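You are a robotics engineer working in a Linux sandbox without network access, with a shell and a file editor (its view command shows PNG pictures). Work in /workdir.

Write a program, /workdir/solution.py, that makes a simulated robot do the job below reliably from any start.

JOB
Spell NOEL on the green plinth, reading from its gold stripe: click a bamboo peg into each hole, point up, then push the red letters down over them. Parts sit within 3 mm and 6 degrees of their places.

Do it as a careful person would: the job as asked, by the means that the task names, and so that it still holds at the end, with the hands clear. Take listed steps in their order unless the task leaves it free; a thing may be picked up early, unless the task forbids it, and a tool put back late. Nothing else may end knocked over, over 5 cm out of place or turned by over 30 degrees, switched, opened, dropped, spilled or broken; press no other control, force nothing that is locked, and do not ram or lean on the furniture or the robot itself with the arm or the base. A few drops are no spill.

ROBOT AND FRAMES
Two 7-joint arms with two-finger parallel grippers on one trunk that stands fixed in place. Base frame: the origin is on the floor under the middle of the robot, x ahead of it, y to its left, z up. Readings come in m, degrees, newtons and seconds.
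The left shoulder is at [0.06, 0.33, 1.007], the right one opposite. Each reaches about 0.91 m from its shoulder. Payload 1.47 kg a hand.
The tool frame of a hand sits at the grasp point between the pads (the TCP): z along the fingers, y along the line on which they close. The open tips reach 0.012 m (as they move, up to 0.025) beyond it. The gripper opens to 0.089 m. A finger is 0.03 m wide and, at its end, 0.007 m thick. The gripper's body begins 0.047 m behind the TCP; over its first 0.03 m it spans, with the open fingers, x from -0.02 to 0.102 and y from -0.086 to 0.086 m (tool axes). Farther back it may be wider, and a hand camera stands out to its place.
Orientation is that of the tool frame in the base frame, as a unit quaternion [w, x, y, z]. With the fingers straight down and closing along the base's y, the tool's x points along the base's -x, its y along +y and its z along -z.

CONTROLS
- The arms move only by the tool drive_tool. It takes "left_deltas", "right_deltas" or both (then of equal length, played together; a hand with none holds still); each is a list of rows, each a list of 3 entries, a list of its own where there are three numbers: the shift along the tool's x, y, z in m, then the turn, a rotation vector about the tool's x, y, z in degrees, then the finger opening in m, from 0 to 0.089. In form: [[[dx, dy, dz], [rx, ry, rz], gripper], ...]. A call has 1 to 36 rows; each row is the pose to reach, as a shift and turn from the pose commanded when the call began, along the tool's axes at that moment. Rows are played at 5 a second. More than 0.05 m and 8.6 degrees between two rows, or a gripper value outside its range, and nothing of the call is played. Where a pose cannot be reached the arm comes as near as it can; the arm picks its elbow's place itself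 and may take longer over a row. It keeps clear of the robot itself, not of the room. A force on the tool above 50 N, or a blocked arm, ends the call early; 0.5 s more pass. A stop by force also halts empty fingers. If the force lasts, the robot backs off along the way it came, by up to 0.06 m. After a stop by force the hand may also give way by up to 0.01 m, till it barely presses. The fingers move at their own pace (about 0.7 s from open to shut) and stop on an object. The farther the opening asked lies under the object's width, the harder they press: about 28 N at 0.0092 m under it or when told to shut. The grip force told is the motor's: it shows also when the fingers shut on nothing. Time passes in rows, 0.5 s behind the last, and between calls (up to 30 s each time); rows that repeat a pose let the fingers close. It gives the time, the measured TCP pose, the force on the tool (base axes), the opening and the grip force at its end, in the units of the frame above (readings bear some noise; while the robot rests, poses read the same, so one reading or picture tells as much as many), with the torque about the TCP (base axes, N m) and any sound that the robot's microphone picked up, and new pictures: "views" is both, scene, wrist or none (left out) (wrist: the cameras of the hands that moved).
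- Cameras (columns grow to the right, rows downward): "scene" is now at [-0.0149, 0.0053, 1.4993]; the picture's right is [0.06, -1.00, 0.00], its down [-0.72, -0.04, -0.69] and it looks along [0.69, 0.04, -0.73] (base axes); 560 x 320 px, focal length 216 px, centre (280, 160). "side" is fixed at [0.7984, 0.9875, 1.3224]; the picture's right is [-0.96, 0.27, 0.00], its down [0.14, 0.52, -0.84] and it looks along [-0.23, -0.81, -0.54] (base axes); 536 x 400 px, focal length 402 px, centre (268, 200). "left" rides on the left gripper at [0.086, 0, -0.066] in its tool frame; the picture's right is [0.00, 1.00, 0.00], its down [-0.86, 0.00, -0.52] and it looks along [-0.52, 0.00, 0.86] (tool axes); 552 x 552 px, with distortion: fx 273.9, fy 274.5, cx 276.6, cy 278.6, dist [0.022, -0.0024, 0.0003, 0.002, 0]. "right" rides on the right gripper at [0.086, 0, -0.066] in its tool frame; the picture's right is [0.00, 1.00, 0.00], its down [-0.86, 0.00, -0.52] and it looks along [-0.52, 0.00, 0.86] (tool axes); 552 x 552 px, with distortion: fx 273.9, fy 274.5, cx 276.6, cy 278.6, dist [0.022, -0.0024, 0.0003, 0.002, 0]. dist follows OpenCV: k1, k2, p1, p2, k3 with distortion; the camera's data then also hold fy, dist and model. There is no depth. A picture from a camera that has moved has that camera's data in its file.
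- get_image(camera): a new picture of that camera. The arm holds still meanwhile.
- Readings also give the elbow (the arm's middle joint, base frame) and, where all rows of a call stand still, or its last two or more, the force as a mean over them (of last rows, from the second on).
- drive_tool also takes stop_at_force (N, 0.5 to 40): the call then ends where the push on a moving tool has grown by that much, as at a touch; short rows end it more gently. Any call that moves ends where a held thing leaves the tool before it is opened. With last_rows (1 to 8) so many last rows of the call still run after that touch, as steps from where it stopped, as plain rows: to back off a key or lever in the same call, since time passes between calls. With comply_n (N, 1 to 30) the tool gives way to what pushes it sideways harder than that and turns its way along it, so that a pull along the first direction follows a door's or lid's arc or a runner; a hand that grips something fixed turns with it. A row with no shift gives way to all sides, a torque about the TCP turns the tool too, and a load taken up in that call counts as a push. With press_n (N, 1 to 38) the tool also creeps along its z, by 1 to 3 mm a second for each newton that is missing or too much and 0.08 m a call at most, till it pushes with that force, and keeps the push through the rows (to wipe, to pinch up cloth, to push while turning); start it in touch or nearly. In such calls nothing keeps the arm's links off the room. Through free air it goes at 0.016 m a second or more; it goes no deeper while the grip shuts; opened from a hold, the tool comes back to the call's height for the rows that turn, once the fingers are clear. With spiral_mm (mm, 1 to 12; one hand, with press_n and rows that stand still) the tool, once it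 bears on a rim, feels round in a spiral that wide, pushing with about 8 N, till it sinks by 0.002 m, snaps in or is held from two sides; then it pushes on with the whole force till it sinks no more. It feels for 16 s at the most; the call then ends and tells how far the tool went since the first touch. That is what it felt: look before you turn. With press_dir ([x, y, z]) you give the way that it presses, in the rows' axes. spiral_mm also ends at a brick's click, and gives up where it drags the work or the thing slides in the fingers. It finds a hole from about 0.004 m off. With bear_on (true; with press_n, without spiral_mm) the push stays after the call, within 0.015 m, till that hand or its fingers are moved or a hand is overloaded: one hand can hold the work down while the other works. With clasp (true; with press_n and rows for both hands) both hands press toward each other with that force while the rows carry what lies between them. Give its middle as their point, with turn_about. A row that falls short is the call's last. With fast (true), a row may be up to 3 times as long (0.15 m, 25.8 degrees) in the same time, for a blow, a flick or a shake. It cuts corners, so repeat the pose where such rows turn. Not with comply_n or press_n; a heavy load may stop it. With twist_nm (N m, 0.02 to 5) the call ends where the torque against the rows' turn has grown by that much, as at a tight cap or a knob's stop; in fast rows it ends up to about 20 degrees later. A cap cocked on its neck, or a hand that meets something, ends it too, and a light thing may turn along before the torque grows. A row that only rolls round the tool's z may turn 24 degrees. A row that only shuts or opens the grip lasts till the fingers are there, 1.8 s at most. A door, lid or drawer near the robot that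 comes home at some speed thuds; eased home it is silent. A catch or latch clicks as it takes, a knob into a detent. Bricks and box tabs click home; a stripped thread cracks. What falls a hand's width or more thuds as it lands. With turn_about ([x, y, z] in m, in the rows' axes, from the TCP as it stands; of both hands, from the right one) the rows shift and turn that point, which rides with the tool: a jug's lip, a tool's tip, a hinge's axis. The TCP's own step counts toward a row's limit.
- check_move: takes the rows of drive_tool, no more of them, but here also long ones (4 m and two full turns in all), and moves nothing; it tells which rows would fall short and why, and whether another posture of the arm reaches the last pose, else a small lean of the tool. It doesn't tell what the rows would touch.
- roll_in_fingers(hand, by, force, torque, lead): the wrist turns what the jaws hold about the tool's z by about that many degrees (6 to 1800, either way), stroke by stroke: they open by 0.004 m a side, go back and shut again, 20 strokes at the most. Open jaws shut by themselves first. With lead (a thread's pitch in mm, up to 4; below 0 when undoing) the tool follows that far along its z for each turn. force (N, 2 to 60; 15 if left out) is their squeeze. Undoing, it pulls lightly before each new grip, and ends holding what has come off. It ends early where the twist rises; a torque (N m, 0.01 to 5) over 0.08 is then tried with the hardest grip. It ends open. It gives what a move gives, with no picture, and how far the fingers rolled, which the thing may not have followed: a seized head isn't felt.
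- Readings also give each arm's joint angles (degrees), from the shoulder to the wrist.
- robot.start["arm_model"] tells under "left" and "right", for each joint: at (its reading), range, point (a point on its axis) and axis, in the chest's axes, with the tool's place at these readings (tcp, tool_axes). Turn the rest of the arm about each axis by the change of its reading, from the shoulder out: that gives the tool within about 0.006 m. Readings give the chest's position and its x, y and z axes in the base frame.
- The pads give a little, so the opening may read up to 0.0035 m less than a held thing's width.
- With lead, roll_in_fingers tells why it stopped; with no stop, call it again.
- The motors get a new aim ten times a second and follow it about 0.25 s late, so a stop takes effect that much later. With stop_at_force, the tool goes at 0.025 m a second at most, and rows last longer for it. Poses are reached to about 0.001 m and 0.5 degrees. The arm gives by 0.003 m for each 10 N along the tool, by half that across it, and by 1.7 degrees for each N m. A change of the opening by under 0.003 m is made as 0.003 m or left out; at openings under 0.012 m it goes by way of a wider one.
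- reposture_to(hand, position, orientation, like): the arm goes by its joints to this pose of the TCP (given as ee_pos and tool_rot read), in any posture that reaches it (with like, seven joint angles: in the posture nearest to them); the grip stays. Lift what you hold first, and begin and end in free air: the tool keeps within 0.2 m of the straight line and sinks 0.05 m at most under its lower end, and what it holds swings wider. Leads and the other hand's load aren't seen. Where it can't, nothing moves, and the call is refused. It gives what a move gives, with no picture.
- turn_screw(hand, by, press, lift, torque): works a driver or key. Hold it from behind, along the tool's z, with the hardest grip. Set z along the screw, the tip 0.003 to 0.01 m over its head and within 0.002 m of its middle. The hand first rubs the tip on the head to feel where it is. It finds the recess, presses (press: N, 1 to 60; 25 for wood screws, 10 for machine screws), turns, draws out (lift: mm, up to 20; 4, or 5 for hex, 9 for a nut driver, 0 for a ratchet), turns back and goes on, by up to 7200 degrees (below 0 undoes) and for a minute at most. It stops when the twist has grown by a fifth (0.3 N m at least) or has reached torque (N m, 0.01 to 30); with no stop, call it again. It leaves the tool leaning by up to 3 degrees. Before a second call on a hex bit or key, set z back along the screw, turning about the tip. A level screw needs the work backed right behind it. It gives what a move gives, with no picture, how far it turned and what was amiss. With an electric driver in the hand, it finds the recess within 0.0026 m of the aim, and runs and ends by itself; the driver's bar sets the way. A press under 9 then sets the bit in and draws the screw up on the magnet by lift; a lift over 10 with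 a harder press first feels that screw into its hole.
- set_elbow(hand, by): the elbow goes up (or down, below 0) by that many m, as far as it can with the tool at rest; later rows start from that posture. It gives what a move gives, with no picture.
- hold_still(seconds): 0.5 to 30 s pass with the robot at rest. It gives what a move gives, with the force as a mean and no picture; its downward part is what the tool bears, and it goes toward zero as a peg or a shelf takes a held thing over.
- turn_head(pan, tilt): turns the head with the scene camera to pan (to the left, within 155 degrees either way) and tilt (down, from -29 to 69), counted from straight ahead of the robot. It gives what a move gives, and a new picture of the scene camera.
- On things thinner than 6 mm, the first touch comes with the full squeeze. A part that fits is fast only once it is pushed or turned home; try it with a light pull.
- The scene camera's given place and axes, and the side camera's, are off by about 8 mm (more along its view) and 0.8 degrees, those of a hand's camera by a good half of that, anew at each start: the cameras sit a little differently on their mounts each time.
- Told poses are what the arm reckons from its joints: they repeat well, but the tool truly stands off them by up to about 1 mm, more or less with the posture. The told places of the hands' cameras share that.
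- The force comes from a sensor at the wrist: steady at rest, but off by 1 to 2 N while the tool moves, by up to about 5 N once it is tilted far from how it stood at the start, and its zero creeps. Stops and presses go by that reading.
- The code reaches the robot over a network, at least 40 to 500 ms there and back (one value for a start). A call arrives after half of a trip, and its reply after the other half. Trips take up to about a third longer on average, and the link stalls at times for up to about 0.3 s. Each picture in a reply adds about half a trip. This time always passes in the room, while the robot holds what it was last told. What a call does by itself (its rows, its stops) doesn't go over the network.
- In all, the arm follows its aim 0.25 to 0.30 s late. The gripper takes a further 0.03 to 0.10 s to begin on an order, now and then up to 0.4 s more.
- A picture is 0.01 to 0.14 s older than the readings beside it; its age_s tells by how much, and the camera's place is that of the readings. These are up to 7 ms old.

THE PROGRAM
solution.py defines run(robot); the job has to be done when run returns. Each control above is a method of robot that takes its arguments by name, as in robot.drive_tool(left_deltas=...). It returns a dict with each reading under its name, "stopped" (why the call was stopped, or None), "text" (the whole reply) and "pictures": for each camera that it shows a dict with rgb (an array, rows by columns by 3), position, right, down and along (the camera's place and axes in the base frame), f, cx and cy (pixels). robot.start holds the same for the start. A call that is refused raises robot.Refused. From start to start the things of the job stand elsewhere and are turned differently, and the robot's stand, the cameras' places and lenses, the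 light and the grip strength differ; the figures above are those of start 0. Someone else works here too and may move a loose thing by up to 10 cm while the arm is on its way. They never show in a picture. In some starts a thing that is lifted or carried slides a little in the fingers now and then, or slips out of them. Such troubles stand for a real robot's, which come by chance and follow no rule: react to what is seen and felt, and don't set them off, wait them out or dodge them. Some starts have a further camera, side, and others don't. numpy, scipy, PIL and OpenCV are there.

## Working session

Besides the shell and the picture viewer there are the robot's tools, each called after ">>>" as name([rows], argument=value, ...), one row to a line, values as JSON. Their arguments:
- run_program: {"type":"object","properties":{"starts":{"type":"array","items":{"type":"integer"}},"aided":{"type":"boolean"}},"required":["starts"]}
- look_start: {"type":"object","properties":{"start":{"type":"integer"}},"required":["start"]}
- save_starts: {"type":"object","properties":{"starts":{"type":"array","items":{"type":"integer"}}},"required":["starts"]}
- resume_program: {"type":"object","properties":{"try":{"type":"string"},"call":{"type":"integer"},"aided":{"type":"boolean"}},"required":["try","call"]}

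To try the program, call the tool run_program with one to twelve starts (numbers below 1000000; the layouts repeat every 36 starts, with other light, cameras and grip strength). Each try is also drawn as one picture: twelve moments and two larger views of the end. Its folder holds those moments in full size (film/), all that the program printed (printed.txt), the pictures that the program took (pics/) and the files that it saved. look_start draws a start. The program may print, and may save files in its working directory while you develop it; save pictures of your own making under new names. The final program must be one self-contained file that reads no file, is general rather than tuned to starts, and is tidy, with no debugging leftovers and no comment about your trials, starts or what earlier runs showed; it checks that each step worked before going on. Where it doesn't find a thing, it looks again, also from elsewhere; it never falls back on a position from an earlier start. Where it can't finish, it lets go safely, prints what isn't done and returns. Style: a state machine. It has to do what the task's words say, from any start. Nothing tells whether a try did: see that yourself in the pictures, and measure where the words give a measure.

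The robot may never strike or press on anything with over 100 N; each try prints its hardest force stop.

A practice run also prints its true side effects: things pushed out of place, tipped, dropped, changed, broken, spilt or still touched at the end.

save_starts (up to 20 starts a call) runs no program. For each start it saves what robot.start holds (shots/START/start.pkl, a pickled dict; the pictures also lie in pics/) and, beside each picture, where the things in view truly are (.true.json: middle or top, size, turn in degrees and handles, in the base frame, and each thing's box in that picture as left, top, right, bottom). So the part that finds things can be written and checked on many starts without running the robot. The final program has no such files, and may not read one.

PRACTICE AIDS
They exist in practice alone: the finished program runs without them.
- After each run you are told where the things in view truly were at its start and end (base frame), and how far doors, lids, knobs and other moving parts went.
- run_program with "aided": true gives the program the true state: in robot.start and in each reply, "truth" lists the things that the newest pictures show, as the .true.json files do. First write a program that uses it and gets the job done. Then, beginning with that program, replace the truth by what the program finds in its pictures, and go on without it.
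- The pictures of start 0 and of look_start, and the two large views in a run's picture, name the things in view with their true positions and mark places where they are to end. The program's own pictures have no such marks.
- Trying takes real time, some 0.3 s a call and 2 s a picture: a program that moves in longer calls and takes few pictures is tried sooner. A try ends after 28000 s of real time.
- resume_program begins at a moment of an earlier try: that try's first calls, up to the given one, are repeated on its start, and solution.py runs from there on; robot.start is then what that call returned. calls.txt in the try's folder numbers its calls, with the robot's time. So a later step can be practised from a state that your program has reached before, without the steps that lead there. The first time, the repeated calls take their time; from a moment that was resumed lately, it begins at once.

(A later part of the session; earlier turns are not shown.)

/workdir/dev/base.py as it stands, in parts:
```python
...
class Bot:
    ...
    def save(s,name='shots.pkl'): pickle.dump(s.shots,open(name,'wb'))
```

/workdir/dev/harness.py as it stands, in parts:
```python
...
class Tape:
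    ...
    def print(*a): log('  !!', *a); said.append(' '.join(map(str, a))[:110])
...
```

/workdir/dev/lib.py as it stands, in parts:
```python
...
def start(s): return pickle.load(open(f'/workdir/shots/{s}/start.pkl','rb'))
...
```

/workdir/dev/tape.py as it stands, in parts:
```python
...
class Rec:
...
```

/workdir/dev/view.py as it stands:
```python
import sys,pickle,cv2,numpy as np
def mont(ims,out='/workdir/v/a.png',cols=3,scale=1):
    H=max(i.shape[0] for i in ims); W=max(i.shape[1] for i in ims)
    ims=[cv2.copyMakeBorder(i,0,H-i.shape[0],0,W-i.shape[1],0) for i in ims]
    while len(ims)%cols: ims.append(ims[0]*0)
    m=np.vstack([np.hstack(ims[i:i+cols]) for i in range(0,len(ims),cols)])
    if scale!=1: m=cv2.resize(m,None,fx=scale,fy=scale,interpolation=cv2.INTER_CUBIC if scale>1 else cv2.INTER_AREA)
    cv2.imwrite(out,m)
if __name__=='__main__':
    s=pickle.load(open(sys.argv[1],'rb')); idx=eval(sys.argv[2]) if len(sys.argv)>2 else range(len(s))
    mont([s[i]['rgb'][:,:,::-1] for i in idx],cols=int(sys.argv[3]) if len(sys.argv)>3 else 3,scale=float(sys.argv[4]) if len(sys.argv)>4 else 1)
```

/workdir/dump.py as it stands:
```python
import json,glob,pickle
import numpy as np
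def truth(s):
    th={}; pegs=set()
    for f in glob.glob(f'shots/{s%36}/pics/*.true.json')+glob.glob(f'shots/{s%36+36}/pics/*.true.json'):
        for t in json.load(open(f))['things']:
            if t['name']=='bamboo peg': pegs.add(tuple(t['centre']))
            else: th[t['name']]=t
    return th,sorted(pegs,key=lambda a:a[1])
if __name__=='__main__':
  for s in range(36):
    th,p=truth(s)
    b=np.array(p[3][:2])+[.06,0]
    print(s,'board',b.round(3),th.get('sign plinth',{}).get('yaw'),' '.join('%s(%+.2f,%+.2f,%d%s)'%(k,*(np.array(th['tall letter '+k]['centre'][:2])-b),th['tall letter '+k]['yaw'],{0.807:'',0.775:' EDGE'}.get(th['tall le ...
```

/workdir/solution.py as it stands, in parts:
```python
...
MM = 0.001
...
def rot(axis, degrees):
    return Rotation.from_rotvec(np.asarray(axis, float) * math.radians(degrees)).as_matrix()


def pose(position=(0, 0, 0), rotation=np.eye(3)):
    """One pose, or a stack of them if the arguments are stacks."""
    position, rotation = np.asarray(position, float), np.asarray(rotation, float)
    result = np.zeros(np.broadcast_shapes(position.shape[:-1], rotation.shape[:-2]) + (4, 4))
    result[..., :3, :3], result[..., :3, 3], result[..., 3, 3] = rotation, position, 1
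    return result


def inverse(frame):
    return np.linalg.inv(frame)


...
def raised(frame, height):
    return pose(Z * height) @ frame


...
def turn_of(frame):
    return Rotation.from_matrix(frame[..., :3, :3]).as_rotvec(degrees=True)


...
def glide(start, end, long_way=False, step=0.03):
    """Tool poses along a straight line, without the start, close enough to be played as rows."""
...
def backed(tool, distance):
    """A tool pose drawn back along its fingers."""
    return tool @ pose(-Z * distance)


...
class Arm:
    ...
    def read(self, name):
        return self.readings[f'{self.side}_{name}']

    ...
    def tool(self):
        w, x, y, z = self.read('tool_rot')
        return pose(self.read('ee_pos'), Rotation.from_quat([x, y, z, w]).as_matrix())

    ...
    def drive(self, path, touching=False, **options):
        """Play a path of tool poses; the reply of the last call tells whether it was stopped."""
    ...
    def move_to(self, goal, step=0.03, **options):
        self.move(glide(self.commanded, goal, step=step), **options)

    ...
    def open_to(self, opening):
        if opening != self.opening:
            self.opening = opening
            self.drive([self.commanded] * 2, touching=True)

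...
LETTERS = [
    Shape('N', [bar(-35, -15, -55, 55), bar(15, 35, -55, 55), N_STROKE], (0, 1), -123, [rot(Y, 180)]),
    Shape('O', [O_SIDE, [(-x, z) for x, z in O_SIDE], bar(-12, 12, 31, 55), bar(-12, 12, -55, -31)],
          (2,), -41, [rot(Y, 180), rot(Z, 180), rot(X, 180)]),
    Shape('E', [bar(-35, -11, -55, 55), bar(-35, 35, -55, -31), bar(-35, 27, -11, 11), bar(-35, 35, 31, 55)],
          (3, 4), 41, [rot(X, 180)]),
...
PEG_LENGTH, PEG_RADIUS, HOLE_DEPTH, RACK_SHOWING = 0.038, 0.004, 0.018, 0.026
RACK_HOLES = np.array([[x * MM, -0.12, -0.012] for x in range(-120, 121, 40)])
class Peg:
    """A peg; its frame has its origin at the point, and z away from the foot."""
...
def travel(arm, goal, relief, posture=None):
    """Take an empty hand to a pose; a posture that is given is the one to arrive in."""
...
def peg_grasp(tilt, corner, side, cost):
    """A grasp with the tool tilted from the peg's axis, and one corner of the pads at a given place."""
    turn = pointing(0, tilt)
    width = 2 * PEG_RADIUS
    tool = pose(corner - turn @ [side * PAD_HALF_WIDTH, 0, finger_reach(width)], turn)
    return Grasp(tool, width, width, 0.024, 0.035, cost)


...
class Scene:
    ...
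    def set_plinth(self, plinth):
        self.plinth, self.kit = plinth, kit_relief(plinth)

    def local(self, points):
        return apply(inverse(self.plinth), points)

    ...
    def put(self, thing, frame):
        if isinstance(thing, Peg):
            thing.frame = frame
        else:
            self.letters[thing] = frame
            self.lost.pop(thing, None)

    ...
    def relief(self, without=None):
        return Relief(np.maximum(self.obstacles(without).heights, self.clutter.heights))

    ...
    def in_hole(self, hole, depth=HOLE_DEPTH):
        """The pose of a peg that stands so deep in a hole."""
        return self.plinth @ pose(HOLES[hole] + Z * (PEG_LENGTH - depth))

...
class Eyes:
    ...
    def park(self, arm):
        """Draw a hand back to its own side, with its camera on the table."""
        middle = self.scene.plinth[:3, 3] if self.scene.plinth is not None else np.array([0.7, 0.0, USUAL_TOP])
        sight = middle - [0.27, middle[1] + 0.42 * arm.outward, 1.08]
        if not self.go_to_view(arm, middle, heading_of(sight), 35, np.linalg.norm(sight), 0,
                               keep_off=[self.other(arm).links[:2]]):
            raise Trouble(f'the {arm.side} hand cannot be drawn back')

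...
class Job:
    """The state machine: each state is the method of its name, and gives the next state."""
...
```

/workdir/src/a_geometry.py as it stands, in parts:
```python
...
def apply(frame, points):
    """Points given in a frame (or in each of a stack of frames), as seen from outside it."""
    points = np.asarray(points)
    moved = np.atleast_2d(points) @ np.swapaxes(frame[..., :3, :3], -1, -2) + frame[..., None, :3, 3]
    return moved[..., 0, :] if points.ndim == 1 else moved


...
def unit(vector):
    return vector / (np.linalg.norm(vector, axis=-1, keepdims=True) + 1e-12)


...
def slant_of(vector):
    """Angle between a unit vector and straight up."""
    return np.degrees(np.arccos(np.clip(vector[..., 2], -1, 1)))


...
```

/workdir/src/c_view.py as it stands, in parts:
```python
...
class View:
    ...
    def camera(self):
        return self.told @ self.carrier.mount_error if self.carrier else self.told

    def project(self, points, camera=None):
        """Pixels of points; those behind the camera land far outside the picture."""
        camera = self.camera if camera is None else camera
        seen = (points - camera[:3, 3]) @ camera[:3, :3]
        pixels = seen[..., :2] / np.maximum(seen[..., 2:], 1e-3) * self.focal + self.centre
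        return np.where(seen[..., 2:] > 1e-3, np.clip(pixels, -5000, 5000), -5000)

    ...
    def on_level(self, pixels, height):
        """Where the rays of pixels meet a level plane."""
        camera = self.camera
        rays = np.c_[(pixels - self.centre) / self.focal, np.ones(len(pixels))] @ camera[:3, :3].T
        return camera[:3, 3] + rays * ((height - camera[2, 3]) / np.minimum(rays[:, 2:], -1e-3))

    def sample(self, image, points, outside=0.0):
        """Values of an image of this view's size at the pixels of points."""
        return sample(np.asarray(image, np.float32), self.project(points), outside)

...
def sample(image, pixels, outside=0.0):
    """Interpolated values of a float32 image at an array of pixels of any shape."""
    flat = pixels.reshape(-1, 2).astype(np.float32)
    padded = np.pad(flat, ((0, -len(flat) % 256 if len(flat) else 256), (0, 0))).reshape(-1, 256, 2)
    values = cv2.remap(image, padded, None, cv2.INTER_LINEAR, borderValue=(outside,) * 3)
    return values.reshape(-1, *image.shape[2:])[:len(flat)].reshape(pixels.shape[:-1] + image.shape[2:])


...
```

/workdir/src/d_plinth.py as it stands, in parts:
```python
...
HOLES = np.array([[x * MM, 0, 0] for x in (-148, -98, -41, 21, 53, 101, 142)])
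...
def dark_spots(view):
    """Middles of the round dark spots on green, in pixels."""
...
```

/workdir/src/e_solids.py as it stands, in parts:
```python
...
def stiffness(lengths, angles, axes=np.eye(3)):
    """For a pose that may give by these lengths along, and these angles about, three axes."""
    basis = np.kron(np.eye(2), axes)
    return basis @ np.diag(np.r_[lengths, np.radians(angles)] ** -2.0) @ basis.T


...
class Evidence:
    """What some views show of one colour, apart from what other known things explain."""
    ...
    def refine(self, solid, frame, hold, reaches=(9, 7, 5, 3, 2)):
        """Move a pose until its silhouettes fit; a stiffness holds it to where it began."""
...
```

```bash
cd /workdir && cat > dev/x3.py <<'EOF'


def setup(robot):
    job=Job(robot); sc=job.scene; tr={t['name']:t for t in robot.start['truth']}
    pegs=[t for t in robot.start['truth'] if t['name']=='bamboo peg']; c=np.mean([t['centre'] for t in pegs],0)
    sc.set_plinth(pose([c[0]+.12,c[1],.776],rot(Z,-90)))
    for k in LETTERS:
        t=tr['tall letter '+k.name.lower()]; sc.put(k,pose(t['centre'],rot(Z,t['yaw'])))
    sc.pegs=[Peg(sc.plinth@pose(h+Z*.026),.026) for h in RACK_HOLES]
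    job.eyes.park(job.arms[1]); return job,sc
def run(robot):
    job,sc=setup(robot); a=job.arms[0]; out=open('log.txt','w'); mm=lambda v:(np.asarray(v)*1e3).round(1).tolist()
    def log(*x): print(*x,file=out,flush=True)
    F=lambda:a.read('contact_force')
    def tr():
        r=robot.get_image(camera='left'); t=min((t for t in r['truth'] if t['name']=='bamboo peg'),key=lambda t:np.linalg.norm(np.array(t['centre'])-a.tool[:3,3]))
        return mm(sc.local(np.array(t['centre']))),t['tilt'],[mm(sc.local(np.array(t['centre'])))[:2] for t in r['truth'] if t['name']=='sign plinth']
    def fetch(i,tilt,aside,deep):
        g=peg_grasp(tilt,np.array([aside,0,-deep])*MM,1,0); T=pose(sc.pegs[i].frame[:3,3])@g.tool
        a.open_to(.024); travel(a,backed(T,.04),sc.relief()); a.move_to(T,step=.01); a.open_to(0.); a.move_to(raised(T,.04))
        H=pose(sc.in_hole(i,0)[:3,3])@g.tool; a.move_to(raised(H,.012)); log('fetched',i,tilt,a.width,a.read('grasp_force'),tr()); return H
    def peck(G,f=3,step=1.2):
        a.drive([raised(a.commanded,G[2,3]+.003-a.commanded[2,3]),raised(G,.003),raised(G,.003)],touching=True)
        t0=job.readings['time_s']; r=a.drive(glide(a.commanded,raised(G,-.006),step=step*MM),touching=True,stop_at_force=f)
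        return bool(r['stopped']),mm(a.tool[:3,3]-G[:3,3]),F(),round(r['time_s']-t0,1)
    grid=sorted(([(i+j/2)*1.4,j*1.4*.866] for i in range(-6,7) for j in range(-4,5)),key=lambda p:np.hypot(*p))[:37]
    for i,(tilt,aside,deep,lean,mode) in enumerate([(30,0,14,0,'plain'),(15,-8,14,0,'pos'),(30,0,16,6,'comply'),(30,0,16,6,'plain'),(30,0,16,-10,'comply'),(30,0,16,10,'comply'),(30,0,16,0,'pos')]):
        H=fetch(i,tilt,aside,deep); foot=pose(sc.in_hole(i,0)[:3,3]-Z*PEG_LENGTH); H=foot@pose(rotation=rot(Y,lean))@inverse(foot)@H
        a.move_to(raised(H,.012))
        if i<2:
            for k in range(20):
                p=pose(np.r_[rot(Z,k*77)[:2,0]*(2.5+k%4),0]*MM); res=peck(p@H,(3,2)[i])
                if k%5==0 or not res[0]: log('  miss',k,*res)
            log('  after misses',tr())
        for k,p in enumerate(grid):
            G=pose(np.r_[p,0]*MM)@H; res=peck(G)
            if k<3 or res[1][2]<-2.5: log('  peck',k,np.round(p,1),*res)
            if res[1][2]<-2.5: break
        log('  in',lean,mode,tr()); down=(-a.commanded[2,:3]).tolist()
        r=a.drive(glide(a.commanded,raised(a.commanded,G[2,3]-.011-a.commanded[2,3]),step=.001),touching=True,**(dict(comply_n=2) if mode=='comply' else dict(stop_at_force=8)))
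        log('  deeper',str(r['stopped'])[:50],mm(a.tool[:3,3]-G[:3,3]),turn_of(inverse(G)@a.tool).round(1),F(),tr()); a.commanded=a.tool
        for k in range(4):
            if k or lean:
                a.open_to(.016); a.move_to(raised(a.commanded,H[2,3]+(10-38+deep)*MM-a.commanded[2,3]),step=.005); log('    open',tr()); a.open_to(0.)
            z0=a.tool[2,3]; t0=job.readings['time_s']
            if mode=='pos': r=a.drive([*glide(a.commanded,raised(a.commanded,H[2,3]+(deep-38-4)*MM-a.commanded[2,3]),step=.005)],touching=True)
            else: r=a.drive([a.commanded]*14,press_n=22,press_dir=down)
            log('  press',k,mode,mm(a.tool[2,3]-z0),'corner',mm(a.tool[2,3]-H[2,3]+(38-deep)*MM),round(r['time_s']-t0,1),r.get('heard'),str(r['stopped'])[:40],F(),tr()); a.commanded=a.tool
            if r.get('heard'): break
        a.open_to(.024); a.move_to(raised(a.commanded,.04))
EOF
cat src/*.py dev/x3.py > solution.py
```

```text
(no output)
```

>>> run_program(starts=[1,14], aided=true)

```text
start 1: the program crashed; ended at 124 s after 78 calls; force stops 0; side effects: none; picture: runs/018_start1/film.png
truly, at the start (base frame, m): tall letter n middle [0.724, -0.32, 0.807], turned 9.0 degrees; tall letter o middle [0.692, 0.259, 0.807], turned 171.0 degrees; tall letter e middle [0.606, -0.282, 0.807], turned 152.0 degrees; tall letter l middle [0.584, 0.381, 0.807], turned 149.0 degrees; bamboo peg middle [0.625, 0.15, 0.771], turned -90.0 degrees; bamboo peg middle [0.625, 0.11, 0.771], turned -90.0 degrees; bamboo peg middle [0.625, 0.07, 0.771], turned -90.0 degrees; bamboo peg middle [0.625, 0.03, 0.771], turned -90.0 degrees; bamboo peg middle [0.625, -0.01, 0.771], turned -90.0 degrees; bamboo peg middle [0.625, -0.05, 0.771],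 turned -90.0 degrees; bamboo peg middle [0.625, -0.09, 0.771], turned -90.0 degrees
truly, at the end (base frame, m): tall letter n middle [0.724, -0.32, 0.807], turned 9.0 degrees; tall letter o middle [0.692, 0.259, 0.807], turned 171.0 degrees; tall letter e middle [0.606, -0.282, 0.807], turned 152.0 degrees; tall letter l middle [0.584, 0.381, 0.807], turned 149.0 degrees; bamboo peg middle [0.744, 0.175, 0.78], turned -90.0 degrees; bamboo peg middle [0.625, 0.11, 0.771], turned -90.0 degrees; bamboo peg middle [0.625, 0.07, 0.771], turned -90.0 degrees; bamboo peg middle [0.625, 0.03, 0.771], turned -90.0 degrees; bamboo peg middle [0.625, -0.01, 0.771], turned -90.0 degrees; bamboo peg middle [0.625, -0.05, 0.771], turned -90.0 degrees; bamboo peg middle [0.625, -0.09, 0.771], turned -90.0 degrees; sign plinth middle [0.744, 0.03, 0.764], turned -90.0 degrees; sign kit board middle [0.685, 0.03, 0.752], turned -90.0 degrees; number one template middle [0.953, 0.216, 0.74], turned -90.0 degrees; number seven template middle [0.937, 0.271, 0.74], turned -98.0 degrees; set square middle [0.936, 0.141, 0.741], turned -178.0 degrees
Traceback (most recent call last):
  File "solution.py", line 2244, in run
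    a.open_to(.016); a.move_to(raised(a.commanded,H[2,3]+(10-38+deep)*MM-a.commanded[2,3]),step=.005); log('    open',tr()); a.open_to(0.)
                     ~~~~~~~~~^^^^^^^^^^^^^^^^^^^^^^^^^^^^^^^^^^^^^^^^^^^^^^^^^^^^^^^^^^^^^^^^^^^^^^^
  File "solution.py", line 351, in move_to
    self.move(glide(self.commanded, goal, step=step), **options)
    ~~~~~~~~~^^^^^^^^^^^^^^^^^^^^^^^^^^^^^^^^^^^^^^^^^^^^^^^^^^^
  File "solution.py", line 342, in move
    raise Trouble(f"the {self.side} hand did not get there ({reply['stopped'] or 'out of reach'})")
<run_path>.Trouble: the left hand did not get there (out of reach)

start 14: the program crashed; ended at 375 s after 225 calls; force stops 0; side effects: none; picture: runs/018_start14/film.png
truly, at the start (base frame, m): tall letter n middle [0.546, -0.24, 0.807], turned 149.0 degrees; tall letter o middle [0.459, 0.292, 0.807], turned -11.0 degrees; tall letter e middle [0.527, -0.316, 0.807], turned -146.0 degrees; tall letter l middle [0.566, 0.222, 0.807], turned 117.0 degrees; bamboo peg middle [0.475, 0.1, 0.771], turned -90.0 degrees; bamboo peg middle [0.475, 0.06, 0.771], turned -90.0 degrees; bamboo peg middle [0.475, 0.02, 0.771], turned -90.0 degrees; bamboo peg middle [0.475, -0.02, 0.771], turned -90.0 degrees; bamboo peg middle [0.475, -0.06, 0.771], turned -90.0 degrees; bamboo peg middle [0.475, -0.1, 0.771], turned -90.0 degrees; bamboo peg middle [0.475, -0.14, 0.771], turned -90.0 degrees; sign kit board middle [0.535, -0.02, 0.752], turned -90.0 degrees; sign plinth middle [0.595, -0.02, 0.764], turned -90.0 degrees; letter x template middle [0.729, 0.343, 0.741], turned -90.0 degrees
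truly, at the end (base frame, m): tall letter n middle [0.546, -0.24, 0.807], turned 149.0 degrees; tall letter o middle [0.46, 0.292, 0.807], turned -11.0 degrees; tall letter e middle [0.527, -0.316, 0.807], turned -146.0 degrees; tall letter l middle [0.562, 0.227, 0.807], turned 111.0 degrees; bamboo peg middle [0.595, 0.127, 0.776], turned -86.0 degrees; bamboo peg middle [0.595, 0.077, 0.782], turned -84.0 degrees; bamboo peg middle [0.595, 0.02, 0.78], turned -89.0 degrees; bamboo peg middle [0.475, -0.02, 0.771], turned -90.0 degrees; bamboo peg middle [0.475, -0.06, 0.771], turned -90.0 degrees; bamboo peg middle [0.475, -0.1, 0.771], turned -90.0 degrees; bamboo peg middle [0.475, -0.14, 0.771], turned -90.0 degrees; sign plinth middle [0.595, -0.021, 0.764], turned -90.0 degrees; sign kit board middle [0.535, -0.02, 0.752], turned -90.0 degrees; foam crumb middle [0.71, 0.076, 0.741], turned -150.0 degrees; foam letter b middle [0.783, -0.044, 0.761], turned 171.0 degrees; ballpoint pen middle [0.773, -0.113, 0.744], turned -180.0 degrees
Traceback (most recent call last):
  File "solution.py", line 2244, in run
    a.open_to(.016); a.move_to(raised(a.commanded,H[2,3]+(10-38+deep)*MM-a.commanded[2,3]),step=.005); log('    open',tr()); a.open_to(0.)
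                     ~~~~~~~~~^^^^^^^^^^^^^^^^^^^^^^^^^^^^^^^^^^^^^^^^^^^^^^^^^^^^^^^^^^^^^^^^^^^^^^^
  File "solution.py", line 351, in move_to
    self.move(glide(self.commanded, goal, step=step), **options)
    ~~~~~~~~~^^^^^^^^^^^^^^^^^^^^^^^^^^^^^^^^^^^^^^^^^^^^^^^^^^^
  File "solution.py", line 342, in move
    raise Trouble(f"the {self.side} hand did not get there ({reply['stopped'] or 'out of reach'})")
<run_path>.Trouble: the left hand did not get there (out of reach)
```

```bash
cd /workdir && cut -c1-200 runs/018_start1/log.txt runs/018_start14/log.txt
```

```text
fetched 0 30 0.0079 21.7 ([-148.0, 0.0, 31.0], 1, [[0.0, 0.0]])
  miss 0 True [-0.1, -0.8, -0.2] [-1.4, -0.1, 1.0] 1.9
  miss 5 True [0.3, 0.0, -0.2] [-0.9, 0.3, 0.8] 1.9
  miss 10 True [-0.3, 0.2, -0.1] [-0.6, 0.6, 0.8] 1.9
  miss 15 True [0.4, 0.5, -0.4] [-0.8, 0.0, 0.8] 2.0
  after misses ([-150.0, 3.0, 19.0], 14, [[0.0, 0.0]])
  peck 0 [0. 0.] True [0.3, 0.0, -1.0] [-0.7, 0.0, 1.1] 2.0
  peck 1 [-0.7  1.2] True [-0.2, 0.2, -1.1] [-1.1, -0.1, 1.1] 2.1
  peck 2 [-0.7 -1.2] True [-0.3, -0.2, -1.3] [-1.4, -0.3, 0.9] 2.2
  peck 8 [ 0.  -2.4] True [1.1, 0.4, -2.7] [-0.7, 0.0, 0.7] 2.7
  in 0 plain ([-146.0, -2.0, 18.0], 28, [[0.0, 0.0]])
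  deeper None [3.6, 0.2, -4.6] [ 0.  -0.1  0. ] [1.3, 0.2, 6.3] ([-146.0, 0.0, 17.0], 35, [[0.0, 0.0]])
  press 0 plain -19.7 corner -0.3 3.5 None None [-8.9, 3.3, 22.4] ([-146.0, -1.0, 7.0], 80, [[0.0, -1.0]])
fetched 0 30 0.008 24.8 ([-149.0, 0.0, 31.0], 2, [[0.0, 0.0]])
  miss 0 True [-0.1, 0.1, -0.2] [-1.1, -0.6, 1.6] 2.2
  miss 5 True [0.1, 0.5, -0.2] [-0.5, -0.6, 1.3] 2.0
  miss 10 True [-0.1, 0.1, -0.2] [-0.9, -0.5, 1.5] 2.1
  miss 15 True [-0.1, -0.5, -0.4] [-0.4, -0.8, 1.5] 2.1
  after misses ([-151.0, 5.0, 19.0], 4, [[0.0, 0.0]])
  peck 0 [0. 0.] True [0.6, 0.0, -0.6] [-0.6, -0.8, 1.4] 2.0
  peck 1 [-0.7  1.2] True [0.4, 0.2, -0.5] [-0.7, -1.0, 1.1] 2.0
  peck 2 [-0.7 -1.2] True [-0.2, 0.1, -0.7] [-0.7, -0.6, 1.4] 2.2
  peck 4 [ 0.7 -1.2] False [0.7, 0.4, -4.8] [-0.4, -1.2, 2.3] 2.5
  in 0 plain ([-148.0, 1.0, 15.0], 4, [[0.0, 0.0]])
  deeper None [0.9, 0.2, -6.4] [ 0.3 -0.1 -0.3] [-1.0, 0.2, 9.3] ([-148.0, 2.0, 13.0], 5, [[0.0, 0.0]])
  press 0 plain -17.2 corner 0.4 4.4 None None [-6.2, 3.1, 22.0] ([-148.0, -1.0, 6.0], 0, [[0.0, -1.0]])
    open ([-148.0, -1.0, 6.0], 0, [[0.0, 0.0]])
  press 1 plain -6.1 corner 0.3 3.9 None None [-6.8, 3.4, 21.5] ([-147.0, 0.0, 3.0], 1, [[0.0, 0.0]])
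    open ([-148.0, -1.0, 3.0], 1, [[0.0, 0.0]])
  press 2 plain -5.3 corner 0.4 3.8 snap None [-6.3, 3.4, 21.8] ([-147.0, 0.0, 0.0], 3, [[0.0, 0.0]])
fetched 1 15 0.008 24.9 ([-98.0, 0.0, 31.0], 2, [[0.0, 0.0]])
  miss 0 True [0.2, -0.2, 0.1] [-0.4, -0.7, 1.0] 2.1
  miss 5 True [-0.1, -0.8, 0.1] [-0.1, -0.3, 0.9] 2.1
  miss 10 True [-0.1, 0.3, -0.0] [0.0, -0.4, 0.4] 1.8
  miss 15 True [0.6, -0.1, -0.0] [-0.1, -0.7, 0.7] 2.0
  after misses ([-101.0, 4.0, 19.0], 3, [[0.0, 0.0]])
  peck 0 [0. 0.] True [0.2, -0.3, -0.5] [0.4, -0.9, 0.5] 2.3
  peck 1 [-0.7  1.2] True [-0.5, -0.1, -0.0] [-0.3, -0.3, 0.9] 2.2
  peck 2 [-0.7 -1.2] True [-0.0, 0.4, -0.4] [-0.2, -0.4, 0.6] 2.3
  peck 4 [ 0.7 -1.2] False [-0.3, 0.0, -5.2] [-0.3, -0.3, 2.7] 2.6
  in 0 pos ([-98.0, 0.0, 14.0], 2, [[0.0, 0.0]])
  deeper None [-0.5, 0.1, -10.4] [ 0.3 -0.1 -0. ] [-0.2, 0.0, 2.4] ([-97.0, 0.0, 9.0], 2, [[0.0, 0.0]])
  press 0 pos -9.9 corner 3.7 2.3 None None [-1.8, 3.0, 13.2] ([-97.0, 0.0, 5.0], 2, [[1.0, 0.0]])
    open ([-97.0, -1.0, 6.0], 0, [[1.0, 0.0]])
  press 1 pos -4.1 corner 6.5 1.6 None None [-3.6, 2.3, 14.7] ([-97.0, 0.0, 5.0], 2, [[1.0, 0.0]])
    open ([-97.0, 0.0, 6.0], 0, [[1.0, 0.0]])
  press 2 pos -3.9 corner 4.8 1.5 None None [-4.2, 3.9, 15.5] ([-97.0, 0.0, 5.0], 2, [[1.0, 0.0]])
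    open ([-97.0, 0.0, 6.0], 0, [[1.0, 0.0]])
  press 3 pos -4.2 corner 4.8 1.5 None None [-4.6, 3.6, 15.2] ([-97.0, 0.0, 5.0], 2, [[1.0, 0.0]])
fetched 2 30 0.008 24.6 ([-42.0, 0.0, 31.0], 1, [[1.0, 0.0]])
  peck 0 [0. 0.] True [-0.2, -0.3, -0.4] [-0.4, -1.1, 0.9] 2.3
  peck 1 [-0.7  1.2] True [0.3, -0.2, -0.1] [-0.3, -1.0, 0.8] 2.1
  peck 2 [-0.7 -1.2] True [-0.2, -0.2, -3.8] [0.1, -1.1, 1.2] 2.7
  in 6 comply ([-40.0, 2.0, 15.0], 6, [[1.0, 0.0]])
  deeper None [0.4, -0.2, -4.8] [ 0.2 -0.2  0.4] [-1.8, 0.1, 9.1] ([-40.0, 2.0, 15.0], 8, [[1.0, 0.0]])
    open ([-41.0, 0.0, 15.0], 1, [[1.0, 0.0]])
  press 0 comply -9.3 corner 0.6 3.8 None None [-8.0, 6.2, 22.8] ([-40.0, 1.0, 6.0], 2, [[1.0, 0.0]])
    open ([-40.0, 0.0, 7.0], 1, [[1.0, 0.0]])
  press 1 comply -5.1 corner 0.6 3.7 None None [-4.7, 3.8, 21.9] ([-40.0, 0.0, 4.0], 2, [[1.0, 0.0]])
    open ([-40.0, 0.0, 6.0], 0, [[1.0, 0.0]])
  press 2 comply -4.1 corner 0.7 3.7 None None [-6.3, 3.6, 23.1] ([-40.0, 0.0, 4.0], 1, [[1.0, 0.0]])
```

```bash
cd /workdir && cat dev/tape.py && cat > dev/t20.py <<'EOF'
from tape import *
ims=[]
for tag,ns in (('016_start2',(44,96,108,136)),('016_start1',(44,124,181)),('016_start12',(69,116)),('016_start21',(113,192)),('016_start31',(44,))):
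    T=read(tag)
    for n in ns:
        k=max(i for i in range(n) if T[i][0]=='get_image'); r=T[k][2]; side=T[k][1]['camera']
        p=r['pictures'][side]; rgb=p['rgb']; c=rgb[250:400,201:351]
        ims.append(cv2.resize(np.ascontiguousarray(c),None,fx=2.4,fy=2.4,interpolation=cv2.INTER_CUBIC))
from PIL import Image
Image.fromarray(np.vstack([np.hstack(ims[i:i+4]) for i in (0,4,8)])).save('/workdir/v/a.png')
EOF
cd dev && python3 t20.py
```

```text
from lib import *
def read(tag):
    f=open(glob.glob(f'/workdir/runs/{tag}/tape.pkl')[0],'rb'); T=[]
    while True:
        try: T.append(pickle.load(f))
        except EOFError: return T
class Rec:
    def __init__(s,tag,upto=10**6):
        s.T=read(tag); rd=dict(s.T[0][2]); s.arms=[Arm(None,rd,h) for h in('left','right')]; s.V={}; s.rd=rd
        for n,(name,args,r) in enumerate(s.T[:upto+1]):
            if isinstance(r,dict) and name!='check_move': rd.update(r)
            if name=='get_image':
                a=s.arms[args['camera']=='right']; v=View(r['pictures'][a.side],s.arms,a); v.truth=r.get('truth',[]); v.n=n; v.tools=[x.tool for x in s.arms]; v.widths=[x.width for x in s.arms]; s.V[n]=v
        s.TP=true_plinth(int(tag.split('start')[1])); V=list(s.V.values())[:12]
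        s.S=[(v,*m[:2]) for v in V if (m:=match_holes(v,s.TP))]; s.P,s.res=calibrate(s.S,s.TP,s.arms); [v.recalibrated() for v in V]
    def letter(s,v,k):
        for t in v.truth:
            if t['name']=='tall letter '+k.name.lower(): return pose(t['centre'],rot(Z,t['yaw']))
def tile(v,c,r,things=(),chan=None,size=260):
    im,M=crop(v,c,r,size)
    if chan:
        a=cv2.warpAffine(getattr(v,chan),M,(size,size)); im=cv2.cvtColor((128+120*a).astype(np.uint8),cv2.COLOR_GRAY2BGR)
    for k,f,col in things:
        for piece in k.pieces:
            p=v.project(apply(f,piece))@M[:,:2].T+M[:,2]; cv2.polylines(im,[cv2.convexHull(np.rint(p*16).astype(np.int32))],True,col,1,cv2.LINE_AA,4)
    cv2.putText(im,str(getattr(v,'n','')),(3,14),0,.5,(255,255,255),1); return im
```

View /workdir/v/a.png

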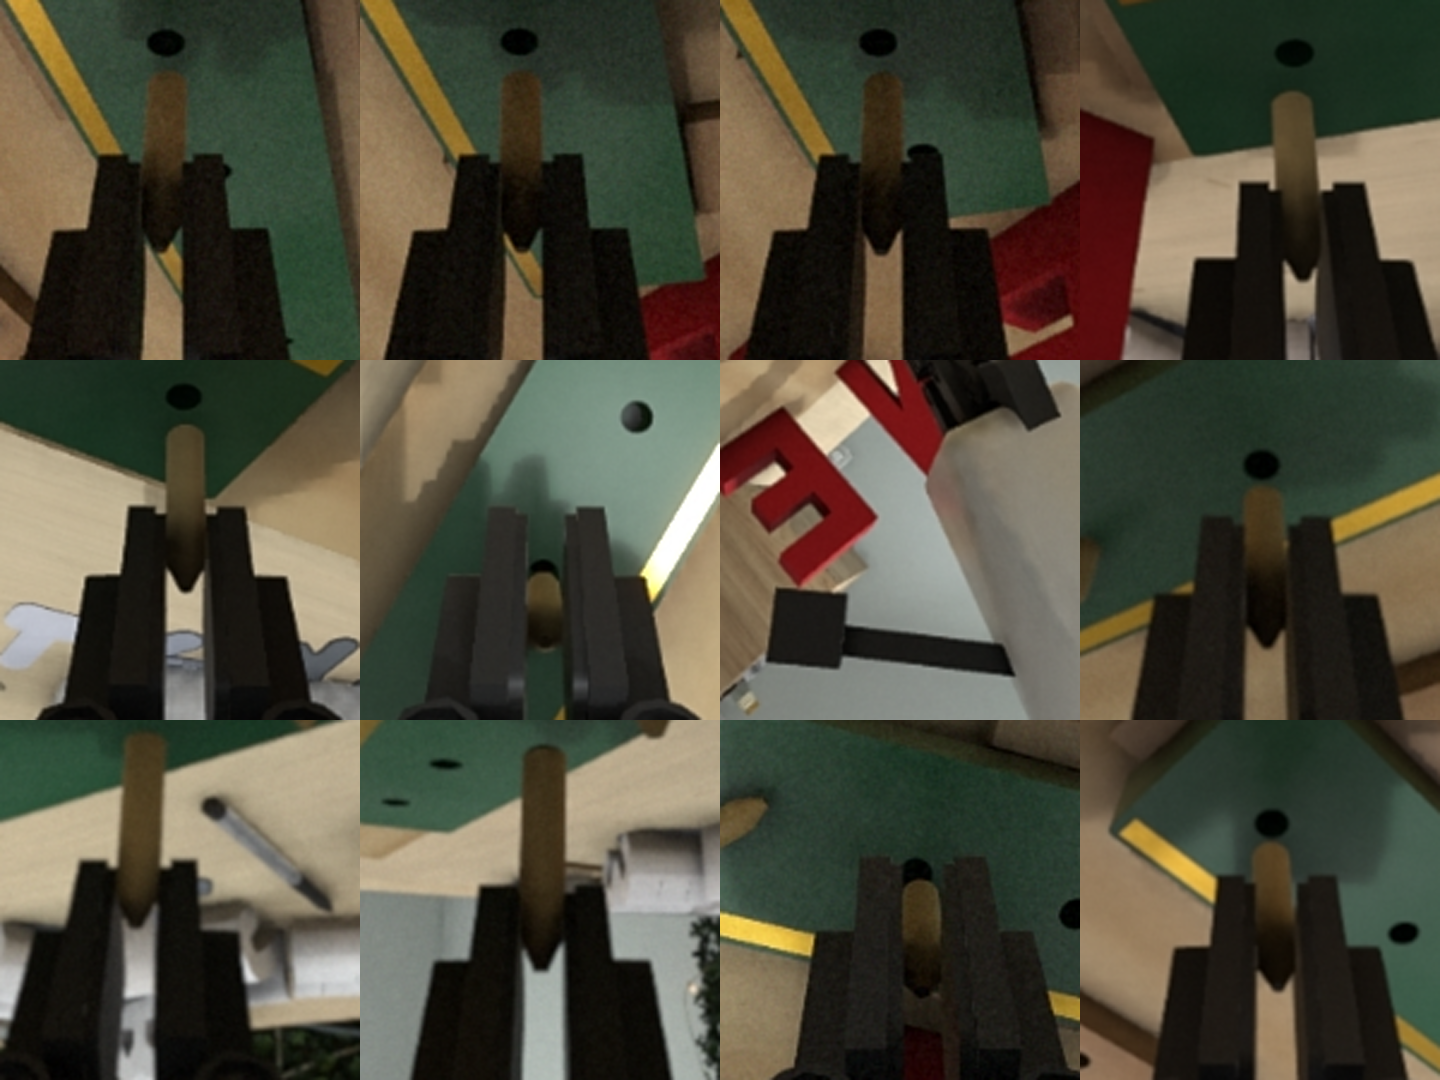

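```bash
cd /workdir && cat dev/lib.py | head -40 && cat > dev/t21.py <<'EOF'
from tape import *
rows=[]
for s in (0,1,2,3,5,8,9,10,12,14,21,31):
    tag=f'016_start{s}'; R=Rec(tag); T=R.T; rd=dict(T[0][2]); seen=set()
    for n,(name,args,r) in enumerate(T):
        if name=='drive_tool' and args.get('press_n')==20:
            side='left' if 'left_deltas' in args else 'right'; ai=side=='right'
            ks=[k for k in R.V if n-4<=k<n and R.V[k].carrier.side==side]
            if not ks: continue
            v=R.V[ks[-1]]; tool=v.tools[ai]
            if v.widths[ai]>.012: continue
            H=apply(R.P,HOLES); pg=min((t for t in v.truth if t['name']=='bamboo peg'),key=lambda t:np.linalg.norm(np.array(t['centre'])-apply(tool,Z*.03)))
            h=np.linalg.norm(H-pg['centre'],axis=1).argmin()
            if h in seen or pg['tilt']>3: continue
            seen.add(h); pl=next((t for t in v.truth if t['name']=='sign plinth'),None)
            if pl is None: continue
            TP=R.TP.copy(); TP[:2,3]=pl['centre'][:2]; e=np.array(pg['centre'])-apply(TP,HOLES[h])-Z*.031
            ax=unit(tool[:3,0]*[1,1,0]); ay=tool[:3,1]; 
            if np.linalg.norm(e)>.004: continue
            sp=dark_spots(v); px=v.project(H[h]); d=np.linalg.norm(sp-px,axis=1) if len(sp) else np.array([99])
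            ho=(v.on_level(sp[[d.argmin()]],R.P[2,3])[0]-H[h]) if d.min()<12 else np.full(3,np.nan)
            peg=Peg(pose(H[h]+Z*.05)); ev=Evidence([v],'bamboo')
            fr=ev.refine(peg,peg.frame,stiffness((5*MM,5*MM,.01*MM),(.01,.01,.01)))
            fo=fr[:3,3]-peg.frame[:3,3]
            # foot edge by red channel
            us=np.linspace(-5,5,41)*MM; sight=unit(H[h]+Z*.012-v.camera[:3,3]); dn=unit(-Z+sight*sight[2]); rim=H[h]+Z*.012+(fo@ay)*ay+unit(dn*[1,1,0])*.0035
            prof=np.mean([v.sample(v.rgb[...,0]-v.rgb[...,1]*.7,rim+us[:,None]*dn+ay*o*MM) for o in(-1,0,1)],0); g=np.clip(-np.diff(prof),0,None)**3; edge=(g*(us[1:]+us[:-1])/2).sum()/g.sum()
            went=np.array(r.get(f'the {side} tool went since the first touch',[0,0,0]))
            rows.append([s,h,slant_of(-tool[:3,2])*(1 if tool[2,0]<0 else -1),slant_of(-sight),e@ax*1e3,e@ay*1e3,e[2]*1e3,ho@ax*1e3,ho@ay*1e3,fo@ax*1e3,fo@ay*1e3,edge*1e3,went@ax*1e3,went@ay*1e3])
A=np.array(rows); np.save('/tmp/t21.npy',A); np.set_printoptions(precision=1,suppress=True,linewidth=200,threshold=10000); print('s h tilt sight | true x y z | hole x y | foot x y | edge | went x y'); print(A)
EOF
cd dev && time python3 t21.py
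```

```text
import glob,sys,os,pickle,time
sys.path.insert(0,'/workdir'); sys.path.insert(0,'/workdir/dev')
for _f in sorted(glob.glob('/workdir/src/*.py')): exec(compile(open(_f).read(),_f,'exec'))
from view import mont
os.chdir('/workdir')
from dump import truth
def start(s): return pickle.load(open(f'/workdir/shots/{s}/start.pkl','rb'))
def true_plinth(s):
    th,p=truth(s); return pose([p[3][0]+.12,p[3][1],.776],rot(Z,-90))
def load(tag):
    d=pickle.load(open(glob.glob(f'runs/{tag}*/shots.pkl')[0],'rb')); V=[]
    arms=None
    for s in d['shots']:
        if arms is None:
            rd=dict(s['rd']); arms={h:Arm(None,rd,h) for h in('left','right')}
            for h in arms: arms[h].mount_error=d['mounts'][h]
        rd.update(s['rd']); v=View(s['pic'],list(arms.values()),arms.get(s['cam'])); v.tag=s['tag']; V.append(v)
    return d,V
SETS=['012_start0']+['013_start%d'%s for s in(46,49,57,58,61,68)]
def crop(v,c,r=.08,size=220,gamma=.7):
    p=v.project(np.array(c)); k=size/2/(r*v.scale_at(np.array(c)))
    M=np.array([[k,0,size/2-k*p[0]],[0,k,size/2-k*p[1]]])
    im=cv2.warpAffine(v.rgb,M,(size,size),flags=cv2.INTER_CUBIC); return (255*(im.clip(0,255)/255)**gamma)[:,:,::-1].astype(np.uint8).copy(),M
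s h tilt sight | true x y z | hole x y | foot x y | edge | went x y
[[  0.    0.   15.   47.3   0.    0.    0.    0.3   1.4  -0.    2.1   0.1  -0.5   0.2]
 [  0.    2.   15.   47.5   0.    0.    0.    0.1   0.6  -0.3   0.6  -0.3   0.3   0.2]
 [  0.    3.   15.   47.   -1.   -0.3   0.    0.1   0.7  -1.1   0.2  -1.    0.3   0.4]
 [  0.    4.   15.2  47.5  -0.9  -0.5   0.    0.1   1.1  -1.3   0.2  -0.9  -4.3  -0.9]
 [  0.    6.   29.9  57.9  -1.4   0.4   0.    0.2  -0.7  -3.5   0.8  -1.4   0.6  -2.8]
 [  1.    0.   15.1  47.4   0.   -0.    0.    1.1  -0.1   0.    0.7   0.6  -0.4   0.3]
 [  1.    1.   15.3  47.4   0.    0.    1.    0.8  -0.3  -0.2   0.3  -0.   -0.5   0.3]
 [  1.    2.   14.9  47.4   0.   -0.    0.    1.3  -0.1   1.    0.3   1.   -0.8   0.2]
 [  1.    3.   29.9  58.4  -0.   -0.   -1.    1.4  -0.2   1.8   1.1   1.3  -1.    0.2]
 [  1.    4.  -29.9  15.1  -0.5   0.9  -1.    nan   nan   0.    0.    0.7   4.4   0.4]
 [  1.    5.   15.   47.1  -0.5  -1.9   0.   -0.6   2.6  -1.6   1.5  -1.2  -0.5   0.1]
 [  2.    0.   14.9  47.4   1.   -0.3   0.    nan   nan  -0.9   0.8   0.1   0.3  -0.5]
 [  2.    2.   15.   47.3   0.3   1.   -2.    nan   nan   0.6   0.9   1.   -0.   -1.3]
 [  2.    3.   14.9  47.5   0.   -0.    0.    nan   nan  -0.5   0.4   0.1  -0.4  -1.7]
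 [  2.    4.   14.9  47.2   0.3   1.   -1.    nan   nan  -0.8   0.3   0.3   0.8  -1.8]
 [  2.    5.   14.9  47.3   0.5   1.9   0.    nan   nan  -1.    0.5   0.   -3.3  -3.1]
 [  2.    6.   14.9  48.4  -2.2  -0.4   0.    1.5  -0.2  -2.3  -0.8  -0.6   1.1  -0.2]
 [  3.    0.   15.   48.4  -0.5   0.9   0.   -0.5  -0.3  -1.4   0.4  -0.5   0.4  -1.7]
 [  3.    2.   15.2  48.4  -0.3  -1.   -1.    0.6  -1.1   0.6  -2.2   0.6   4.5   1.8]
 [  5.    0.   15.   46.4  -0.9   0.5   0.    0.8   0.5  -0.6   0.6  -0.2  -0.6  -0.6]
 [  5.    1.   14.7  46.1   0.    0.    0.    0.7   0.5   0.3   0.3   0.2   0.2  -0.3]
 [  5.    2.   15.   46.1   0.   -0.    0.    1.    0.3  -0.3   0.4  -0.2   0.2  -0.4]
 [  5.    3.   14.9  45.9   0.    0.    0.    0.8   0.1   0.7   0.8   0.2  -0.1  -0.1]
 [  5.    4.   15.1  46.   -0.   -0.    0.   -0.1  -0.1  -0.4  -0.4  -0.3  -0.2   0.4]
 [  5.    5.   30.   56.8  -1.   -0.    0.   -0.3  -0.3  -1.    0.3  -0.7   1.2  -0.5]
 [  5.    6.   29.9  56.6  -0.    0.    0.    0.6  -0.2  -0.8   0.3  -0.3   1.3  -0.9]
 [  8.    0.   15.1  47.5   0.    0.    0.    1.6   0.5   0.8   0.8   0.6   0.3  -0.7]
 [  8.    1.   14.9  47.2  -0.7  -0.7   0.    1.3   0.1   0.3   0.5   0.    0.6  -1. ]
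 [  8.    2.   15.1  47.5  -0.7   0.7   0.    1.6  -0.3   1.1   1.1   0.8   0.5  -1.1]
 [  8.    3.   15.   47.5   0.   -0.    0.    1.7  -0.2   1.5   0.2   0.8   0.3  -0.5]
 [  8.    4.   15.   47.8   0.   -0.    0.    0.9  -0.5   0.7   0.3   0.5   0.7  -0.9]
 [  8.    5.   15.   47.5  -1.4   0.4  -1.    1.7  -0.9   0.8  -0.5   0.7   0.7  -1. ]
 [  8.    6.   14.8  47.3  -0.5   0.9  -1.    1.3  -0.8   1.2   0.4   1.2   0.5  -0.8]
 [  9.    0.   15.   46.9   0.    0.    0.    1.3  -1.3   0.3  -0.8   0.7   0.4  -0.2]
 [  9.    1.   15.   46.9   0.    0.    0.    1.3  -0.7  -0.2  -0.9  -0.1   1.6  -0.1]
 [  9.    2.   15.   46.7   0.   -0.    0.    1.4  -0.9  -0.4  -1.5  -0.    1.7   0.2]
 [  9.    3.   15.   46.8  -0.    0.    0.    1.   -1.    0.5  -1.3   0.5   0.7   0.5]
 [  9.    4.   14.9  46.7  -0.5   0.9   1.    0.5  -0.7  -1.4   0.2  -0.9   0.7  -1.1]
 [  9.    6.   15.2  46.7   0.    0.    0.   -0.4   0.   -1.3  -0.9  -0.2  -0.1   0.1]
 [ 10.    0.   15.   46.9   0.    0.    0.    0.8   0.9  -0.9   2.    0.    0.8   0.4]
 [ 10.    1.   15.1  46.7  -0.4  -1.4   0.    0.7   0.7  -1.3   0.5  -0.8  -0.3   1.6]
 [ 10.    2.   14.9  46.6  -0.9  -0.5   0.    0.7   0.   -0.7   0.5  -0.3   0.4   0.5]
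 [ 10.    3.   14.9  46.7  -0.9  -0.5   0.    0.8  -0.2  -0.4   0.7  -0.1   0.9   0.7]
 [ 10.    4.   -0.   36.9  -1.2  -0.7   0.    1.3   0.7  -0.5   0.9  -0.2   1.2   0.8]
 [ 10.    5.   15.   47.   -0.   -0.    1.    0.9   0.7  -1.2   0.7  -0.4   0.6   0. ]
 [ 12.    0.    0.3  37.1  -0.    1.   -1.    nan   nan  -0.6   0.6   0.3  -0.1  -0.5]
 [ 12.    1.   -0.1  37.2   0.5   0.9   0.    nan   nan  -0.7   1.3  -0.5   0.7   0.1]
 [ 12.    2.   -0.   37.2  -0.9   0.5   0.   -0.2   0.6  -1.    1.   -0.8   1.   -0.3]
 [ 12.    3.   12.5  44.2   0.   -0.   -3.    nan   nan   1.1   1.6   0.9   1.3   0.1]
 [ 12.    4.   30.1  56.7   0.4  -1.4   0.   -1.    1.4  -1.8   0.8  -0.8  -0.1   0.4]
 [ 12.    5.   12.3  43.6  -1.4  -0.4  -3.   -1.2   1.4  -0.1   1.8   0.2   1.9  -1. ]
 [ 12.    6.   11.9  43.   -1.7   1.   -3.    nan   nan  -0.9   1.7   0.2  -3.5  -1.6]
 [ 14.    0.    0.1  35.3   0.    0.    0.    nan   nan  -1.4   1.6  -0.7  -0.6   0.2]
 [ 14.    1.   15.1  45.7   0.9   0.5   0.   -0.9   0.   -0.1   0.3  -0.3  -0.7  -0.3]
 [ 14.    2.   15.   45.5   0.   -0.    0.    nan   nan  -1.    0.9  -0.8   0.4  -0.3]
 [ 14.    3.   15.   45.7   1.    0.3  -1.    nan   nan   0.9   0.5   0.6   0.5  -0.2]
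 [ 14.    4.   15.   45.4   0.    0.    0.    nan   nan  -0.8   0.6  -0.4   0.2   0.1]
 [ 14.    5.   15.3  45.6   0.    0.    0.   -0.3  -0.1  -1.1  -0.1  -0.9   0.1  -0. ]
 [ 14.    6.   15.1  45.4   0.   -0.    0.    nan   nan  -1.3  -0.3  -0.8  -0.    0.1]
 [ 21.    0.   30.   58.9   0.4   1.4  -1.   -2.5  -0.5  -1.5   0.8  -1.1  -0.6   0.4]
 [ 21.    1.   30.   58.8   0.   -0.    0.   -2.    0.   -2.6   0.3  -1.5  -0.5  -0. ]
 [ 21.    2.   29.9  58.9  -0.3   1.    0.   -1.9  -0.1  -2.7   1.2  -1.5  -1.2   0.3]
 [ 21.    3.   29.8  58.9   0.    1.    0.   -1.1  -0.1  -2.2   0.8  -1.2  -0.1  -0.5]
 [ 21.    4.   42.1  70.    0.9   0.5   0.   -2.2  -0.1  -3.7   0.6  -1.3  -1.7  -2.2]
 [ 21.    5.  -14.8  24.7   1.    0.3   0.    nan   nan  -1.4  -0.9  -1.6   0.4  -0.3]
 [ 21.    6.  -15.2  24.6   0.7   1.2   0.    nan   nan  -1.2   0.5  -1.6   1.3   0. ]
 [ 31.    0.    0.2  37.5   0.   -0.    0.    nan   nan  -0.2   0.1   0.4   0.1  -0.2]
 [ 31.    1.   -0.2  37.7   0.    0.    0.    nan   nan  -0.    0.4   0.6   0.8  -0.1]
 [ 31.    2.    0.1  38.1   0.   -0.    0.    nan   nan   1.1   0.4   1.4   0.6  -0. ]
 [ 31.    3.   29.9  58.8   0.3   1.    0.    0.9   0.1  -0.1   1.2   0.2  -0.6  -0.3]
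 [ 31.    5.   14.9  47.3  -0.3   1.    0.    0.7   0.   -0.5   0.4  -0.3   0.3  -1. ]
 [ 31.    6.   14.9  47.1  -0.5   0.9   0.    0.2   0.1  -1.2   0.3  -0.3   0.6  -0.8]]
real	0m20.549s
user	0m25.111s
sys	0m3.251s
```

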